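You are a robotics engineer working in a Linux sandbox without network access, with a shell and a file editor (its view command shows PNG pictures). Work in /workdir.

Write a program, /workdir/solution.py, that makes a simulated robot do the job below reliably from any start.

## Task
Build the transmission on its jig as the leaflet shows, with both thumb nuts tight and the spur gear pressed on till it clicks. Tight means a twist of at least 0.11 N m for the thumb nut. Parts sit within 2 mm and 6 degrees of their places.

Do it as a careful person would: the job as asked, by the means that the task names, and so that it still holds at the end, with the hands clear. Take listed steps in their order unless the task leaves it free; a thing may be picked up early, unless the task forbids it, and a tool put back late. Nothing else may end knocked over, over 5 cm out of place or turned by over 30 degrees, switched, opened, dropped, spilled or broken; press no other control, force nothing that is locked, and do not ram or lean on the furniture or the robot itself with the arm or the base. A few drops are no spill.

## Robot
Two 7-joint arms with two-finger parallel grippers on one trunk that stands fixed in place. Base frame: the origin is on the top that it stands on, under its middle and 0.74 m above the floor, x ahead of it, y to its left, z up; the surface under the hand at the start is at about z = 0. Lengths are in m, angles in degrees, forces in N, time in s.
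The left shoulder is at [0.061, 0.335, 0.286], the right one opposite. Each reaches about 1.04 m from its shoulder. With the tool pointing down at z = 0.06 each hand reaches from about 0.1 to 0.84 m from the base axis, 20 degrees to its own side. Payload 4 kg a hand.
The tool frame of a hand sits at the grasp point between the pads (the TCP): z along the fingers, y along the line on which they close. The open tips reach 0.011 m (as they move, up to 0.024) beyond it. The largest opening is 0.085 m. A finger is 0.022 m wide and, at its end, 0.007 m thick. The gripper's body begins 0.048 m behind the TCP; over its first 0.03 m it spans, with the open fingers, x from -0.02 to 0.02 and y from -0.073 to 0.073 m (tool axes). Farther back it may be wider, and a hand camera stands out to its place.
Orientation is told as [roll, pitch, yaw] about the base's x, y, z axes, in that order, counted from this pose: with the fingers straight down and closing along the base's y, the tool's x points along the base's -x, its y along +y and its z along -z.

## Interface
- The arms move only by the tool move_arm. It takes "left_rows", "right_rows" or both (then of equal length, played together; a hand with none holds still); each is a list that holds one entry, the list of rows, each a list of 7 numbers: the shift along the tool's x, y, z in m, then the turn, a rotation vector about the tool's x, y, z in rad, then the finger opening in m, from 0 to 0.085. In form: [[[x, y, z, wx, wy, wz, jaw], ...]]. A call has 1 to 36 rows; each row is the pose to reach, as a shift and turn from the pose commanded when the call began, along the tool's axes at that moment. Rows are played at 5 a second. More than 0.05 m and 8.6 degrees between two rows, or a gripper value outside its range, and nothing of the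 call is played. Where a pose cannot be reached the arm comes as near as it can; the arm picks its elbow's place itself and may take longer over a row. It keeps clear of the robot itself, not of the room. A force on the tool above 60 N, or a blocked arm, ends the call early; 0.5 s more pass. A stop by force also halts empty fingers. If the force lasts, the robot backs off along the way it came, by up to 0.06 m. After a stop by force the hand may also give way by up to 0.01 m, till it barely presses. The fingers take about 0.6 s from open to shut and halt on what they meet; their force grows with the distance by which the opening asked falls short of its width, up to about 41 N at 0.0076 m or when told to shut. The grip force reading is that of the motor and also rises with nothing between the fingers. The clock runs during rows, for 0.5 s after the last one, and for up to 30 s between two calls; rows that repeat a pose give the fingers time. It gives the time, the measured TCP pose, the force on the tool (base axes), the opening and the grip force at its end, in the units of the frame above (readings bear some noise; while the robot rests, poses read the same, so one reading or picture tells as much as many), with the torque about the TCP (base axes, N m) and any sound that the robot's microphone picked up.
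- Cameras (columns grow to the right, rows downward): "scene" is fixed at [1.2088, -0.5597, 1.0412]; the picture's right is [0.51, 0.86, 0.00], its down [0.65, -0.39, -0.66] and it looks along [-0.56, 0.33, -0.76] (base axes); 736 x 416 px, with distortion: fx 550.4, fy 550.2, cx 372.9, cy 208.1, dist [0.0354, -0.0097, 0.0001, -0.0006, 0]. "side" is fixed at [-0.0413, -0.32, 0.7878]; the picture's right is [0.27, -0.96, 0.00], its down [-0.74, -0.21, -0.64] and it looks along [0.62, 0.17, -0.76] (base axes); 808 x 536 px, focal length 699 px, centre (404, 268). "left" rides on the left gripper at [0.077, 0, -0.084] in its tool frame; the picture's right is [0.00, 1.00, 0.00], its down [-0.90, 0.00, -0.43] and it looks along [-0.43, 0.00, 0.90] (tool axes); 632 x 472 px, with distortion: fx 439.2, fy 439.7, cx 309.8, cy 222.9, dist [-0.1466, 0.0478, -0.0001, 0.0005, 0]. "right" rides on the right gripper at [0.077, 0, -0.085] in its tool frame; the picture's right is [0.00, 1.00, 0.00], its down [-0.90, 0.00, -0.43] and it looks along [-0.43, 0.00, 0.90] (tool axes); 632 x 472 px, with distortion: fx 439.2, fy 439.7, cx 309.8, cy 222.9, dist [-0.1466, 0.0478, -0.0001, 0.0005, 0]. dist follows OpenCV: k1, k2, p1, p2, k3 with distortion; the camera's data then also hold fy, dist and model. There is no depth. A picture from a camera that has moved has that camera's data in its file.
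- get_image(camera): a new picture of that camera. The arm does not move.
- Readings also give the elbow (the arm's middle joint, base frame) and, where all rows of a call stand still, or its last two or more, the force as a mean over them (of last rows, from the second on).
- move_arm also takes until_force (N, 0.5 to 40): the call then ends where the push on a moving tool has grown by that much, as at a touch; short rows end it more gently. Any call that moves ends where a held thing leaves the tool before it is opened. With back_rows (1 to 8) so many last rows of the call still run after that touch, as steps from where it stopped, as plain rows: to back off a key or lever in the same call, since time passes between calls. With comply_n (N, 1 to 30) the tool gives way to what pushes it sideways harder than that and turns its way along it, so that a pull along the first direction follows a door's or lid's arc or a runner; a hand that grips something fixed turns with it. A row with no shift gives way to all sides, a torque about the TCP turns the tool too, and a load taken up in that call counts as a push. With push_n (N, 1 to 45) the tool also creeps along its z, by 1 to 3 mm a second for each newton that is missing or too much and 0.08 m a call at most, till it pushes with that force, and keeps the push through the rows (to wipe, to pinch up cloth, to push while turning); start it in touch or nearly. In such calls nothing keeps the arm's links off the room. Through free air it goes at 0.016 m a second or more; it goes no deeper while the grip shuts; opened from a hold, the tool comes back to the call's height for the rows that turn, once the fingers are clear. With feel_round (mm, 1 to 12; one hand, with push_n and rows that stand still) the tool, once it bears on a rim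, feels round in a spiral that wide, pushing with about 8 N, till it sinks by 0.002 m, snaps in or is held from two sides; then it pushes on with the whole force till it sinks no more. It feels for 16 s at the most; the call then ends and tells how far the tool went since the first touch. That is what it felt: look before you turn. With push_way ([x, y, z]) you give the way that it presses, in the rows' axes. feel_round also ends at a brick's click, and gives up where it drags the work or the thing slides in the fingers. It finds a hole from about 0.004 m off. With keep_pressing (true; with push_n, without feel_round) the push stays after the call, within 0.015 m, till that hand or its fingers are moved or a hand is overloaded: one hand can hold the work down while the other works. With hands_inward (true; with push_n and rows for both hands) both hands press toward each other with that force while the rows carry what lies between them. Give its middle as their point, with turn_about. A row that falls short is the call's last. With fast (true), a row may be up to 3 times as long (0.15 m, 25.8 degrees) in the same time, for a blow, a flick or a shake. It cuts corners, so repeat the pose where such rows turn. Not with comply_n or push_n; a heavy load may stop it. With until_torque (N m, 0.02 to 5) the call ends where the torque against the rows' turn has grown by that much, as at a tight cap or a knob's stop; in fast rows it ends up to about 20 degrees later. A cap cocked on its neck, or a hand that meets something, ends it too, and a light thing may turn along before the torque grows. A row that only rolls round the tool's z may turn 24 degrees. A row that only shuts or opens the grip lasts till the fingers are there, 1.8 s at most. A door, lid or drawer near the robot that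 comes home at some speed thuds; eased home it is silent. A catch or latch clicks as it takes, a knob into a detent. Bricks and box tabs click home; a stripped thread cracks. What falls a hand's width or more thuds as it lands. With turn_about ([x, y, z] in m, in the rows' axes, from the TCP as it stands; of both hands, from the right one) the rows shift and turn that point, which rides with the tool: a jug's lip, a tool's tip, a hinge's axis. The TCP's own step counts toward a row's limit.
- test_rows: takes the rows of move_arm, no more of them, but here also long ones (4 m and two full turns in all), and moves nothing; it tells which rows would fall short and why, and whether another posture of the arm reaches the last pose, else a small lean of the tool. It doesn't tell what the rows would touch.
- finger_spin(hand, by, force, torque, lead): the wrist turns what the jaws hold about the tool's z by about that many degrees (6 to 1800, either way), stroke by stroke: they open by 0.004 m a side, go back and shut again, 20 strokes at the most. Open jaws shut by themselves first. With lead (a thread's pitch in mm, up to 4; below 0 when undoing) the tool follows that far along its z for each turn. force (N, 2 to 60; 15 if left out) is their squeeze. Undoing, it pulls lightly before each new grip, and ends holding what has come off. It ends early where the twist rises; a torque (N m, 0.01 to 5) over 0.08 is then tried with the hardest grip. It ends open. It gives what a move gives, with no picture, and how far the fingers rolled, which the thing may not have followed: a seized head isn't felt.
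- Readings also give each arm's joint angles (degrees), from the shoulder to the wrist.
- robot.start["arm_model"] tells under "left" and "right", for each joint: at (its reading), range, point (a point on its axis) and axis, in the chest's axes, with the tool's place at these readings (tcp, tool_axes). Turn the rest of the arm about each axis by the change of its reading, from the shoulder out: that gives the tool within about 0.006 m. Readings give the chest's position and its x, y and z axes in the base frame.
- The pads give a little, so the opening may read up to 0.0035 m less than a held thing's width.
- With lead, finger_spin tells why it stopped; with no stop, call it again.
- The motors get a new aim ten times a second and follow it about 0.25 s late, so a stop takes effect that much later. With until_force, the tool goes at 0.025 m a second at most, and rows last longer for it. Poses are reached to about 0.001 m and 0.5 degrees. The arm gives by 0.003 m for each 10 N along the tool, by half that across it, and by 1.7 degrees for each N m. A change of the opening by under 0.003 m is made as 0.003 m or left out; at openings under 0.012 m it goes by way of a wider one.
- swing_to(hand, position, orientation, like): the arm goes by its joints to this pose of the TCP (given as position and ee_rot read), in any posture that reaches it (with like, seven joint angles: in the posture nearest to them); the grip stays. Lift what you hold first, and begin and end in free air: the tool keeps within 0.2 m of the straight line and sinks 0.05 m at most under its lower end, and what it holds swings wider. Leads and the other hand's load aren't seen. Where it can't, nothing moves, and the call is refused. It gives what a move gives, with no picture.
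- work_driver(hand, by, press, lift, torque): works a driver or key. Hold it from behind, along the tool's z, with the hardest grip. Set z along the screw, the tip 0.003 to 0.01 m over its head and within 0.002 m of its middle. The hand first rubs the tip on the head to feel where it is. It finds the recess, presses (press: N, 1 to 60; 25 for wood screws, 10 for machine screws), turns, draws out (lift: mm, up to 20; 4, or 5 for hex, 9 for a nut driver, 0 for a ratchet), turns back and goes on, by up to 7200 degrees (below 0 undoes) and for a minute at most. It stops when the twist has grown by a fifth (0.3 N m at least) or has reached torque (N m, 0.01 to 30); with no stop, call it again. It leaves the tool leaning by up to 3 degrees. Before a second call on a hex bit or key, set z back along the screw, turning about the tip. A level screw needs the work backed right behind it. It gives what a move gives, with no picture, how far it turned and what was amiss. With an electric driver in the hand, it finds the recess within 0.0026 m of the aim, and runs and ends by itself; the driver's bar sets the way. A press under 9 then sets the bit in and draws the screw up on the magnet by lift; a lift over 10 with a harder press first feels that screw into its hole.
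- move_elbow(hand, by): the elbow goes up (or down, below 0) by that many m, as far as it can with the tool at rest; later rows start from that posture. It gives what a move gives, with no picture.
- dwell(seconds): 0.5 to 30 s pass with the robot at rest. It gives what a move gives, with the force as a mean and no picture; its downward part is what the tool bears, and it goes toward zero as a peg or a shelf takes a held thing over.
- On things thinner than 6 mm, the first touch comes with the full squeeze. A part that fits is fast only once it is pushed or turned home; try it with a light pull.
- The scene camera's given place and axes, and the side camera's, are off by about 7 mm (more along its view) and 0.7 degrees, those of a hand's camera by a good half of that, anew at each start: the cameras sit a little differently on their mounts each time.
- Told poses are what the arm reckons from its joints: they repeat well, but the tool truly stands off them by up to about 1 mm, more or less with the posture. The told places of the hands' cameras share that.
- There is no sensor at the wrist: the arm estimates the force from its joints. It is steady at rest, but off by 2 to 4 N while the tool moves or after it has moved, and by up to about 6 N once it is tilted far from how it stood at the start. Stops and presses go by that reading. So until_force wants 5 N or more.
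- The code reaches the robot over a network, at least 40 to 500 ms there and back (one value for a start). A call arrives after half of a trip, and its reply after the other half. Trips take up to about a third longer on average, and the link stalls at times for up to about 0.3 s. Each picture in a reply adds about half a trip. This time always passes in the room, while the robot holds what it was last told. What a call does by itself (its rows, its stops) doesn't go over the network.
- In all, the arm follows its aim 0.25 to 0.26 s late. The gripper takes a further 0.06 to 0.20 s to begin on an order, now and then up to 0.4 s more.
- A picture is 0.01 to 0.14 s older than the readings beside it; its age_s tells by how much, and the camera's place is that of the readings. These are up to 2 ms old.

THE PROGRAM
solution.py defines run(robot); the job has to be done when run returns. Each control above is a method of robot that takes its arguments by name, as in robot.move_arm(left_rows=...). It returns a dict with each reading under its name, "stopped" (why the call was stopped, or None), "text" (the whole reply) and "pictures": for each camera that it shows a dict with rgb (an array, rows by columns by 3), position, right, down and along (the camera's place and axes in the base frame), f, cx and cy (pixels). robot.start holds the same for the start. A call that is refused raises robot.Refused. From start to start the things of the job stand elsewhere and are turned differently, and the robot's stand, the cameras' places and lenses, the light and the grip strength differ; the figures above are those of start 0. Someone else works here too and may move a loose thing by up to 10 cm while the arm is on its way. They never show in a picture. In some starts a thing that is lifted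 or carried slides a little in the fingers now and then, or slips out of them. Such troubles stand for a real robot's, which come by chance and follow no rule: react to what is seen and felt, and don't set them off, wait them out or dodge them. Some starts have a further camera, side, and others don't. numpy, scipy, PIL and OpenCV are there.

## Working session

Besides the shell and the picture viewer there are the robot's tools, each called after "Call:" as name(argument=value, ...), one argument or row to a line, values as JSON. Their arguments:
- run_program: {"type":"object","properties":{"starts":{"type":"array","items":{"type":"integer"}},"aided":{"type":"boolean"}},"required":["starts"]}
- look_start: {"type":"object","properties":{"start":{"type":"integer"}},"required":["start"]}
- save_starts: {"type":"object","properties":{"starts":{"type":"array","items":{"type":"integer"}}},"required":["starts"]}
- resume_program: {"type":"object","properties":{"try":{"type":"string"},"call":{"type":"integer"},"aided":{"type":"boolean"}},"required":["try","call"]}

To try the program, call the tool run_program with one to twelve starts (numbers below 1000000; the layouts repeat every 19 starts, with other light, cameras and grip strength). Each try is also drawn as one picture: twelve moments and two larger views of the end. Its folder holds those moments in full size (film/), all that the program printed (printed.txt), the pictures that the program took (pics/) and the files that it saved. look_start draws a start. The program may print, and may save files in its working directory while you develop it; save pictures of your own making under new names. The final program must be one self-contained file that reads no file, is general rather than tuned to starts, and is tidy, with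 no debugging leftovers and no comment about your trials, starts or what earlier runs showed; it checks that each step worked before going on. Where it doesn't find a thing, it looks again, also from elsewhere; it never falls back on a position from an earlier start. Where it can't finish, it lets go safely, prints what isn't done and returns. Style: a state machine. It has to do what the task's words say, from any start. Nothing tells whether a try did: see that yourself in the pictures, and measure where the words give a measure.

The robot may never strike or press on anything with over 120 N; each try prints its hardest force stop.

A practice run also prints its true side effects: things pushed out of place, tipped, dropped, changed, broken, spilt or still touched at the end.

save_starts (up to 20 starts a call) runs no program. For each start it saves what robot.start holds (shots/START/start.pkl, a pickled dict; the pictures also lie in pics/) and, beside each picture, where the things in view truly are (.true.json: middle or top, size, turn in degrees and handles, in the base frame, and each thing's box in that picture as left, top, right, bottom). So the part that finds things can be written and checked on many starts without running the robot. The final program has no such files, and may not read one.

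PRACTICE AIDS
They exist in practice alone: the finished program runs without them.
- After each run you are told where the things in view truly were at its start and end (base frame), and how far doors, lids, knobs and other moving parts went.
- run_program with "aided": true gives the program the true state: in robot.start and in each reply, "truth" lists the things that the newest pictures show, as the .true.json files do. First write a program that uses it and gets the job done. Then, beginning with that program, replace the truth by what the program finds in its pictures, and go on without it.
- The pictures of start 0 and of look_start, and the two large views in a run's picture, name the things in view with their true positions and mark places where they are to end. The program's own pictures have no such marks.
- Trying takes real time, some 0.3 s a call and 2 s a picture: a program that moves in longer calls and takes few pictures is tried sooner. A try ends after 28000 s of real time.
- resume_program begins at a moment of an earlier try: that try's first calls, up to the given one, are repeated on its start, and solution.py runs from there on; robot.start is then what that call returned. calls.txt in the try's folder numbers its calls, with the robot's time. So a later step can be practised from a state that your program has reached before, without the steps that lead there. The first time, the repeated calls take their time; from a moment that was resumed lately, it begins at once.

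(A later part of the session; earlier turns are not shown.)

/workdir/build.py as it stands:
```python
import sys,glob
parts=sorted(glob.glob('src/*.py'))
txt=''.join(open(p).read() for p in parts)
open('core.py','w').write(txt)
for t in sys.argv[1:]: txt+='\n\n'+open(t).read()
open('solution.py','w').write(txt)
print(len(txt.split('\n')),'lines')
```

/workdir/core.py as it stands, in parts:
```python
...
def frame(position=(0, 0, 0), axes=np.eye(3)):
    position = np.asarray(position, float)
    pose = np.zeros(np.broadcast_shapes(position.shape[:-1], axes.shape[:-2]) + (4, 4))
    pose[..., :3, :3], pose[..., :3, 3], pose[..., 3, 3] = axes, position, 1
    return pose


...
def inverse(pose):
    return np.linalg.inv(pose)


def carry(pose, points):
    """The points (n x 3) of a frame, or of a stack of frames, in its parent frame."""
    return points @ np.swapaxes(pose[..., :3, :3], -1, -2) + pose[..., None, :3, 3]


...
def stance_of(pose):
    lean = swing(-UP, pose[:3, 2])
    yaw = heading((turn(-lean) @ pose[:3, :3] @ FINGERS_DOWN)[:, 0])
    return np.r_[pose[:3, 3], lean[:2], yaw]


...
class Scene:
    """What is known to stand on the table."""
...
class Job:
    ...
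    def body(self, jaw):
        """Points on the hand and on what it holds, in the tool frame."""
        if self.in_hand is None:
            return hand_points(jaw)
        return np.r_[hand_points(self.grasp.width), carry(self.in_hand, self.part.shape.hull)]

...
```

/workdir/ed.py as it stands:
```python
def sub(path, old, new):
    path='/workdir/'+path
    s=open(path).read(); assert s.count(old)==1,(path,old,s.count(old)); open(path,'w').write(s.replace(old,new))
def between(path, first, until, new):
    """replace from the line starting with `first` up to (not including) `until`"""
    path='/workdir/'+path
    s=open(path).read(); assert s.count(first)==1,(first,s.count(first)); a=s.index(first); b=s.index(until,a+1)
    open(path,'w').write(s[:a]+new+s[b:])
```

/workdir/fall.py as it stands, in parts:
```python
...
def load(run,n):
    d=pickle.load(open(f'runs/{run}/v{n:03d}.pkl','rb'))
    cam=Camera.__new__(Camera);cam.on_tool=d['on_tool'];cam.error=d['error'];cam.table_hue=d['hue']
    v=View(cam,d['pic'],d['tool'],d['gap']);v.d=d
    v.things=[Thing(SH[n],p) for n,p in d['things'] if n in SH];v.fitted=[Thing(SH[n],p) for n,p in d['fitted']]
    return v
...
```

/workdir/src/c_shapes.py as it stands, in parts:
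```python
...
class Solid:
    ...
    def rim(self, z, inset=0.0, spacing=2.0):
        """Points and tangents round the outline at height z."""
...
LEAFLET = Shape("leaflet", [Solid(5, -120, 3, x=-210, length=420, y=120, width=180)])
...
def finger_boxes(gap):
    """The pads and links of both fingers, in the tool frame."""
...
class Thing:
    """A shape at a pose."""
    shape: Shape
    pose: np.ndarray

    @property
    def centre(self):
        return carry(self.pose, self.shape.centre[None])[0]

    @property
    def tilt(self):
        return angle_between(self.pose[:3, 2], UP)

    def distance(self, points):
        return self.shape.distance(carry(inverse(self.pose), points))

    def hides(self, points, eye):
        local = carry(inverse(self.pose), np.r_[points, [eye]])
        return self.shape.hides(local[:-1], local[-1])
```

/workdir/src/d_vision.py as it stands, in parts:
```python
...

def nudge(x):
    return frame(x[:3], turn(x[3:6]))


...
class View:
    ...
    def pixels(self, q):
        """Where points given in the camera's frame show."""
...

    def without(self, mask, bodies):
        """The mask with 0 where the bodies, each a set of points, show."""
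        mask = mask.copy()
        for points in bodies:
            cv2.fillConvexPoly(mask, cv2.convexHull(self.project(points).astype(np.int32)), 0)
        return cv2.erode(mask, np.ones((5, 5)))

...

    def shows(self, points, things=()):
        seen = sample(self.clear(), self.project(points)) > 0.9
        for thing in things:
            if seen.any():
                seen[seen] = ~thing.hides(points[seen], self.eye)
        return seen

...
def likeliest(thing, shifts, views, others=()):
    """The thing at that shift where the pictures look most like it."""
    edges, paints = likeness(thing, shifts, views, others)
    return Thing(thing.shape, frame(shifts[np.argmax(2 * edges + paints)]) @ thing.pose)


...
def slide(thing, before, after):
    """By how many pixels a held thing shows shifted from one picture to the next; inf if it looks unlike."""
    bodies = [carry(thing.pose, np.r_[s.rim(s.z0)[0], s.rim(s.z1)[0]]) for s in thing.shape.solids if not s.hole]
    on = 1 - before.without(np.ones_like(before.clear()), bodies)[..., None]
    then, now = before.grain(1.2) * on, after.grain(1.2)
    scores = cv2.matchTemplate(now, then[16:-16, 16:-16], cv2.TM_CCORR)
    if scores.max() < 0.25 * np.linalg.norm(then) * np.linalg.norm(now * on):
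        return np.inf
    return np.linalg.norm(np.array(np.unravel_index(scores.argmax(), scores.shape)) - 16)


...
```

View /workdir/start0/pics/000_side.png

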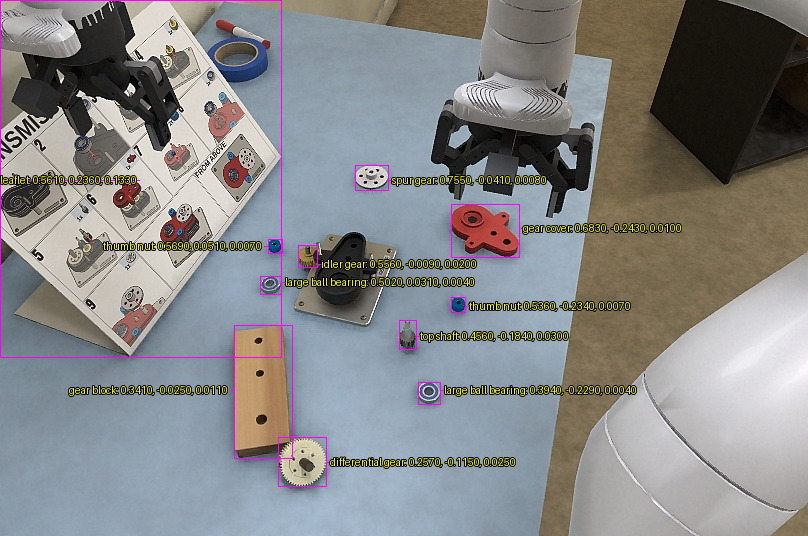

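```bash
cd /workdir; cat t_tr.py t_true.py t_nom.py | head -80; ls runs/020_start0 | head -20; sed -n 1,40p runs/020_start0/printed.txt | cut -c1-200
```

```text
import sys,pickle,glob,numpy as np
np.set_printoptions(suppress=True,precision=0,linewidth=170)
for run in sys.argv[1:]:
  last=None;n=0
  for f in sorted(glob.glob(f'runs/{run}/v*.pkl')):
    d=pickle.load(open(f,'rb'))
    if d['in_hand'] is not None: continue
    now=[(t['name'],np.array(t['centre'])*1000,t.get('tilt',0)) for t in d['truth'] or []]
    if last is None: last=now
    for k,c,tl in now:
        old=[o for o in last if o[0]==k]
        if old and not any(np.linalg.norm(c-o[1])<3 and abs(tl-o[2])<5 for o in old):
            o=[o for o in old if not any(m[0]==k and np.linalg.norm(m[1]-o[1])<3 for m in now)] or old
            if d['state']!='check' and n<14: n+=1;print(run,f[-7:-4],'c%d'%d['call'],d['step'][:9],d['state'],'|',k[:12],o[0][1],o[0][2],'->',c,tl)
            last=[x for x in last if x is not o[0]]+[(k,c,tl)]
        elif not old: last.append((k,c,tl))
from rv import *
NAMES={'top shaft':TOP_SHAFT,'idler gear':IDLER,'differential gear':DIFFERENTIAL,'large ball bearing':BEARING,'gear cover':COVER,'thumb nut':NUT,'spur gear':SPUR}
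def truth(v,name): return [t for t in v.d['truth'] if t['name']==name]
def crops(items,out,cols=6,half=45,px=220):
    ims=[]
    for run,ns,name in items:
        for n in ns:
            v=load(run,n)
            for t in truth(v,name)[:1]:
                c=np.array(t['centre'])*1000
                if not v.shows(c[None])[0]: continue
                uv=v.project(c[None])[0];h=half*v.scale(c)
                im=cv2.getRectSubPix((255*(v.rgb/255)**.8).astype(np.uint8),(int(2*h),int(2*h)),(float(uv[0]),float(uv[1])))
                im=cv2.resize(im,(px,px),interpolation=cv2.INTER_CUBIC);cv2.putText(im,f"{run[4:]} {n} t{t['tilt']}",(3,14),0,.45,(255,255,0),1);ims.append(im)
    while len(ims)%cols: ims.append(ims[0]*0)
    cv2.imwrite(out,np.vstack([np.hstack(ims[i:i+cols]) for i in range(0,len(ims),cols)])[...,::-1])
if __name__=='__main__':
    crops([('020_start9',range(26,35),'top shaft'),('020_start5',range(25,45),'top shaft'),('020_start2',[21,22,23,25,30,31],'idler gear'),('020_start11',range(13,22),'differential gear')],'v/a.png')
# nominal inspect / in-hand fits against the truth, over recorded runs
from fall import *
import sys,collections
res=collections.defaultdict(list)
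for f in sorted(glob.glob('runs/020_*/v*.pkl')+glob.glob('runs/021_*/v*.pkl')):
    d=pickle.load(open(f,'rb'))
    if d['state']!='inspect' or SH[d['part'][0]] not in (DIFFERENTIAL,IDLER,TOP_SHAFT,NUT,COVER): continue
    v=load(f.split('/')[1],int(f[-7:-4]));part=Thing(SH[d['part'][0]],d['part'][1])
    ts=[t for t in d['truth'] if t['name']==NAMES[part.shape] and t['tilt']==0 and np.linalg.norm(np.array(t['centre'])*1000-part.centre)<5]
    if not ts or part.tilt>3: continue
    sc=Scene();sc.things=[t for t in v.things if np.linalg.norm(t.centre-part.centre)>1]
    seen,sure=sc.settle(likeliest(part,square(6,.6),[v],sc.near(part.centre,45)),[v],[part],False)
    e=seen.centre-np.array(ts[0]['centre'])*1000
    res[part.shape.name].append([e@v.tool[:3,0],e@v.tool[:3,1],sure])
for k,a in res.items():
    a=np.array(a);print(k,len(a),'mean',a.mean(0).round(2).tolist(),'sd',a.std(0).round(2).tolist(),'min sure %.2f'%a[:,2].min())
calls.txt
film
film.png
pics
printed.txt
solution.py
states.pkl
trace.txt
v000.pkl
v001.pkl
v002.pkl
v003.pkl
v004.pkl
v005.pkl
v006.pkl
v007.pkl
v008.pkl
v009.pkl
v010.pkl
v011.pkl
top shaft: stopped on the way: stopped in row 8 (right hand): the held thing left the tool; the commanded pose is now the measured one
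The transmission is built.
```

```bash
cd /workdir && python3 build.py >/dev/null && sed -i '/^for sh in SH.values():/,+1d' t_study.py && time python3 t_study.py 2>&1 | cut -c1-150 | head -70
```

```text
0 beari t 0 got 1.0 [0.3 0.3 0.6] 0.96 0.95 0.88 0.82 | alt 1s 
1 diffe t 40 got 41.7 [ 0.7  0.3 -0.1] 0.78 0.98 0.69 0.90 | alt 137 0.63 0.96 0.63 2s 
2 idler t 49 got 48.7 [-0.1  0.5  1.1] 0.83 0.99 0.50 0.79 | alt 131 0.71 0.96 0.39 3s 
3 beari t 180 got 1.6 [-0.4 -1.5  0.9] 0.95 0.99 0.83 0.80 | alt 2s 
13 beari t 0 got 0.5 [0.  0.  0.5] 0.92 0.99 0.81 0.73 | alt 2s 
14 diffe t 40 got 40.8 [ 0.4 -0.1  0.6] 0.77 1.04 0.66 0.88 | alt 137 0.59 0.99 0.51 2s 
15 idler t 49 got 49.6 [0.3 0.5 1.1] 0.78 1.02 0.53 0.90 | alt 131 0.61 1.00 0.47 2s 
16 top s t 90 got 90.2 [-0.2 -0.2  0.4] 0.77 1.24 0.30 0.94 | alt 100 0.65 0.99 0.23 2s 
17 cover t 176 got 169.1 [ 0.2 -0.1  2.9] 0.46 1.11 0.63 0.86 | alt 180 0.54 1.10 0.56 20s   <<<
18 thumb t 0 got 1.1 [-0.6  0.4 -0.5] 0.97 0.99 0.90 0.94 | alt 1s 
19 beari t 180 got 0.5 [ 0.3  0.4 -0.2] 0.96 0.99 0.91 0.77 | alt 1s 
20 diffe t 126 got 125.5 [ 0.3 -0.3  0. ] 0.80 1.07 0.55 0.93 | alt 55 0.74 0.94 0.46 3s 
21 idler t 127 got 127.6 [-0.9 -0.2  1.1] 0.78 1.00 0.48 0.79 | alt 52 0.65 0.96 0.31 2s 
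22 top s t 90 got 90.9 [-0.4  0.2  0.3] 0.79 1.18 0.31 0.90 | alt 101 0.61 0.91 0.17 3s 
23 cover t 6 got 6.5 [-0.2  0.3 -0.6] 0.91 1.07 0.81 0.94 | alt 12 0.45 0.98 0.51 18s 
24 thumb t 160 got 0.6 [-0.8  8.3 -6.5] 0.95 1.01 0.88 0.89 | alt 2s   <<<
25 thumb t 160 got 2.0 [-0.5  8.4 -6.2] 0.91 1.01 0.86 0.93 | alt 2s   <<<
26 beari t 180 got 1.1 [ 1.6 -0.4  1.3] 0.92 0.97 0.90 0.76 | alt 9 0.67 0.97 0.84 3s   <<<
27 diffe t 0 got 1.6 [0.8 0.2 0.3] 0.82 1.02 0.57 0.81 | alt 12 0.56 0.97 0.36 2s 
28 idler t 90 got 90.8 [ 2.3 -0.3  1.5] 0.79 1.06 0.42 0.81 | alt 89 0.66 1.01 0.28 3s   <<<
29 beari t 0 got 0.1 [-0.5 -0.5  0.1] 0.95 0.97 0.86 0.75 | alt 2s 
30 diffe t 23 got 24.2 [ 0.2 -0.5  0.8] 0.81 1.00 0.63 0.86 | alt 25 0.46 0.97 0.32 3s 
31 idler t 90 got 89.6 [-0.3  0.1  1. ] 0.79 1.02 0.43 0.83 | alt 90 0.70 0.97 0.33 3s 
32 top s t 90 got 91.1 [ 0.2 -0.8  0.5] 0.77 1.15 0.34 0.95 | alt 100 0.57 0.93 0.24 3s 
33 cover t 0 got 0.9 [ 1.9 -1.8 -0.5] 0.58 1.04 0.51 0.89 | alt 164 0.37 0.99 0.45 17s   <<<
34 thumb t 0 got 0.4 [-0.3 -0.4 -0.6] 0.96 0.98 0.88 0.73 | alt 2s 
35 thumb t 0 got 0.8 [-0.2 -0.1 -0.6] 0.96 0.98 0.87 0.69 | alt 2s 
36 beari t 0 got 0.6 [ 0.3 -0.1  0.2] 0.93 0.90 0.88 0.74 | alt 21 0.62 0.93 0.75 2s 
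37 diffe t 126 got 126.1 [ 0.1 -0.4 -0.4] 0.75 1.04 0.62 0.76 | alt 55 0.64 1.00 0.51 2s 
38 idler t 127 got 126.1 [-0.   0.1  0.9] 0.80 0.98 0.52 0.82 | alt 54 0.63 0.96 0.40 2s 
39 top s t 0 got 0.3 [-0.3 -0.3  0.7] 0.75 1.23 0.48 0.71 | alt 9 0.61 0.98 0.32 3s 
40 beari t 0 got 0.3 [-0.4  0.2  0.6] 0.98 0.96 0.92 0.81 | alt 1s 
41 diffe t 0 got 2.1 [ 0.1 -0.5  0. ] 0.84 1.03 0.59 0.83 | alt 9 0.68 1.00 0.40 2s 
42 idler t 90 got 89.0 [-0.  -0.3  0.3] 0.86 1.04 0.48 0.79 | alt 91 0.74 0.98 0.29 3s 
43 top s t 90 got 85.8 [-0.3  0.7 -1.1] 0.74 1.44 0.20 0.78 | alt 95 0.74 0.80 0.25 3s   <<<
44 cover t 0 got 0.2 [-0.5 -0.5 -0.6] 0.93 1.05 0.83 0.92 | alt 180 0.52 1.05 0.42 16s 
45 thumb t 0 got 0.4 [-0.7  0.2 -0.2] 0.98 1.00 0.88 0.73 | alt 1s 
46 thumb t 90 got 89.8 [-0.6 -0.7  0.1] 0.89 1.03 0.64 0.80 | alt 88 0.75 0.94 0.49 2s 
47 beari t 52 got 53.5 [-0.6 -0.2  1.6] 0.93 0.98 0.73 0.68 | alt 36 0.54 0.92 0.56 2s 
48 diffe t 40 got 41.9 [-0.3 -0.1  1.5] 0.84 1.07 0.62 0.89 | alt 136 0.54 0.97 0.42 2s 
49 idler t 49 got 49.7 [-0.2 -0.4  1.7] 0.76 0.99 0.46 0.70 | alt 130 0.65 0.95 0.37 2s 
50 top s t 90 got 90.3 [-0.  -0.1  0.1] 0.56 1.12 0.30 0.93 | alt 91 0.61 0.98 0.19 3s 
51 cover t 9 got 9.6 [ 0.3  0.3 -0.3] 0.82 1.05 0.69 0.89 | alt 13 0.37 0.99 0.44 17s 
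52 beari t 51 got 52.7 [-0.7 -0.1  1.7] 0.88 0.98 0.66 0.59 | alt 59 0.70 0.97 0.60 2s 
54 beari t 180 got 0.7 [ 1.1 -0.6  0.2] 0.94 0.99 0.86 0.77 | alt 2s 
55 diffe t 0 got 2.0 [ 1.2 -1.4 -0.3] 0.79 1.00 0.59 0.72 | alt 10 0.59 0.99 0.42 4s 
56 idler t 49 got 49.0 [ 1.3 -1.8  1.7] 0.81 1.00 0.52 0.83 | alt 131 0.72 0.97 0.46 2s   <<<
57 top s t 90 got 94.2 [ 0.7  0.4 -1.1] 0.71 1.14 0.26 0.92 | alt 89 0.57 1.08 0.21 2s   <<<
58 cover t 43 got 43.5 [ 1.1 -1.2  0.8] 0.84 1.06 0.71 0.96 | alt 137 0.41 1.03 0.42 19s 
59 thumb t 153 got 120.3 [21.1 19.4  4. ] 0.00 0.94 0.66 0.00 | alt 51 0.00 0.99 0.60 2s   <<<
60 beari t 180 got 0.9 [0.7 0.5 0.1] 0.95 0.94 0.88 0.74 | alt 2s 
61 diffe t 40 got 38.7 [-0.2  0.8 -0.7] 0.78 1.26 0.64 0.86 | alt 39 0.56 1.12 0.40 2s 
62 idler t 49 got 49.3 [-0.1  1.3  0.8] 0.78 0.99 0.51 0.92 | alt 130 0.66 0.97 0.43 3s 
real	3m34.587s
user	3m41.231s
sys	0m2.622s
```

```bash
cd /workdir && python3 t_study.py 43 50 57 24 59 32 2>&1 | cut -c1-150
```

```text
43 top s t 90 got 84.3 [-0.2  0.4 -0.4] 0.67 1.43 0.19 0.77 | alt 91 0.67 1.10 0.22 4s   <<<
50 top s t 90 got 89.6 [ 0.1 -0.4  0.7] 0.53 1.13 0.29 0.90 | alt 93 0.58 1.08 0.23 3s 
57 top s t 90 got 94.3 [ 0.7  0.4 -1.2] 0.70 1.13 0.26 0.92 | alt 89 0.58 1.05 0.21 2s   <<<
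24 thumb t 160 got 0.6 [-0.8  8.3 -6.5] 0.95 1.03 0.88 0.89 | alt 178 0.90 1.01 0.75 2s   <<<
59 thumb t 153 got 128.6 [20.8 28.9 34.5] 0.00 1.16 0.51 0.00 | alt 50 0.00 1.13 0.39 2s   <<<
32 top s t 90 got 90.6 [ 0.2 -0.7  0.6] 0.77 1.14 0.35 0.95 | alt 100 0.59 0.88 0.23 3s 
```

View /workdir/v/a.png

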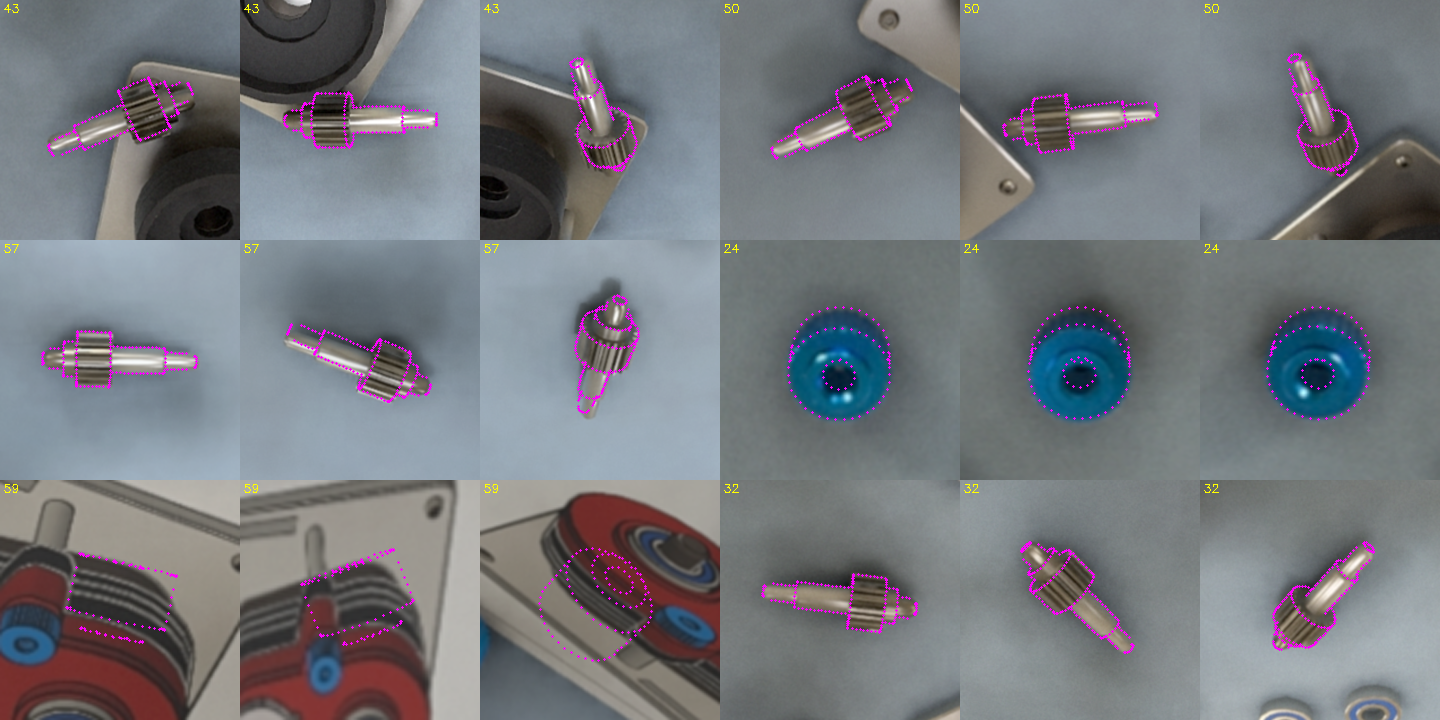

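```bash
cd /workdir && cp -r src /tmp/src_v4
python3 - <<'EOF'
from ed import *
sub('src/c_shapes.py','''    def distance(self, points):
        return self.shape.distance(carry(inverse(self.pose), points))
''','''    @property
    def hull(self):
        return carry(self.pose, self.shape.hull)

    @property
    def bodies(self):
        bodies = [carry(self.pose, body) for body in self.shape.bodies]
        return [body[body[:, 2] > -2] for body in bodies] if self.shape is LEAFLET else bodies

    def moved(self, by):
        return Thing(self.shape, frame(by) @ self.pose)

    def distance(self, points):
        return self.shape.distance(carry(inverse(self.pose), points))
''')
sub('src/d_vision.py','''def nudge(x):''','''def blot(size, outlines):
    """A picture with 1 inside the outlines, each a set of pixels."""
    mask = np.zeros(size, np.float32)
    for uv in outlines:
        cv2.fillConvexPoly(mask, cv2.convexHull((16 * uv).astype(np.int32)), 1, shift=4)
    return mask


def nudge(x):''')
between('src/d_vision.py','    def without(self, mask, bodies):','    def shows(self','''    def covered(self, bodies, margin=2):
        """1 where the bodies, each a set of points, show, and in a margin round them."""
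        return cv2.dilate(blot(self.rgb.shape[:2], map(self.project, bodies)), np.ones((2 * margin + 1,) * 2))

    def clear(self):
        """1 where the picture shows the room, 0 on the fingers and the border."""
        key = self.camera.error.tobytes()
        if key not in self.maps:
            fingers = self.covered([carry(self.tool, box) for box in finger_boxes(self.gap)])
            self.maps[key] = np.pad(1 - fingers[6:-6, 6:-6], 6)
        return self.maps[key]

''')
sub('src/d_vision.py','''    bodies = [carry(thing.pose, np.r_[s.rim(s.z0)[0], s.rim(s.z1)[0]]) for s in thing.shape.solids if not s.hole]
    on = 1 - before.without(np.ones_like(before.clear()), bodies)[..., None]
''','''    on = before.covered(thing.bodies)[..., None]
''')
sub('src/d_vision.py','''    return Thing(thing.shape, frame(shifts[np.argmax(2 * edges + paints)]) @ thing.pose)''','''    return thing.moved(shifts[np.argmax(2 * edges + paints)])''')
EOF
python3 - <<'EOF'
import sys; sys.path.insert(0,'/workdir')
import os; os.chdir('/workdir')
from fall import *
import glob
# compare the two later circle rounds of one run
run='021_start1'
L=open(f'runs/{run}/trace.txt').read().split('\n')
ns=[int(f[-7:-4]) for f in sorted(glob.glob(f'runs/{run}/v*.pkl'))]
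st=[(n,pickle.load(open(f'runs/{run}/v{n:03d}.pkl','rb'))) for n in ns]
print([(n,d['state'][:4]) for n,d in st])
for n,d in st:
    if d['state'] in('survey','search'): print(n,stance_of(d['tool']).round(1))
EOF
```

```text
[(0, 'surv'), (1, 'surv'), (2, 'surv'), (3, 'surv'), (4, 'surv'), (5, 'surv'), (6, 'surv'), (7, 'surv'), (8, 'surv'), (9, 'insp'), (10, 'pick'), (11, 'stud'), (12, 'stud'), (13, 'stud'), (14, 'insp')]
0 [259.9 -80.1 270.2  -0.1  20.    0. ]
1 [350.3 -79.6 270.2   0.    0.3   0. ]
2 [519.8 -80.3 269.8  -0.1  -0.    0. ]
3 [659.5 -80.3 260.2   0.   -5.3   0. ]
4 [760.  -80.5 241.1   0.  -22.2   0. ]
5 [503.7 -72.2 172.9   0.1  -4.7  -0.2]
6 [547.6 -67.3 178.7  10.5  -1.5 -99.9]
7 [588.5 -80.2 173.1   1.    4.4 169.9]
8 [545.4 -78.6 179.4 -10.5   1.9  80. ]
```

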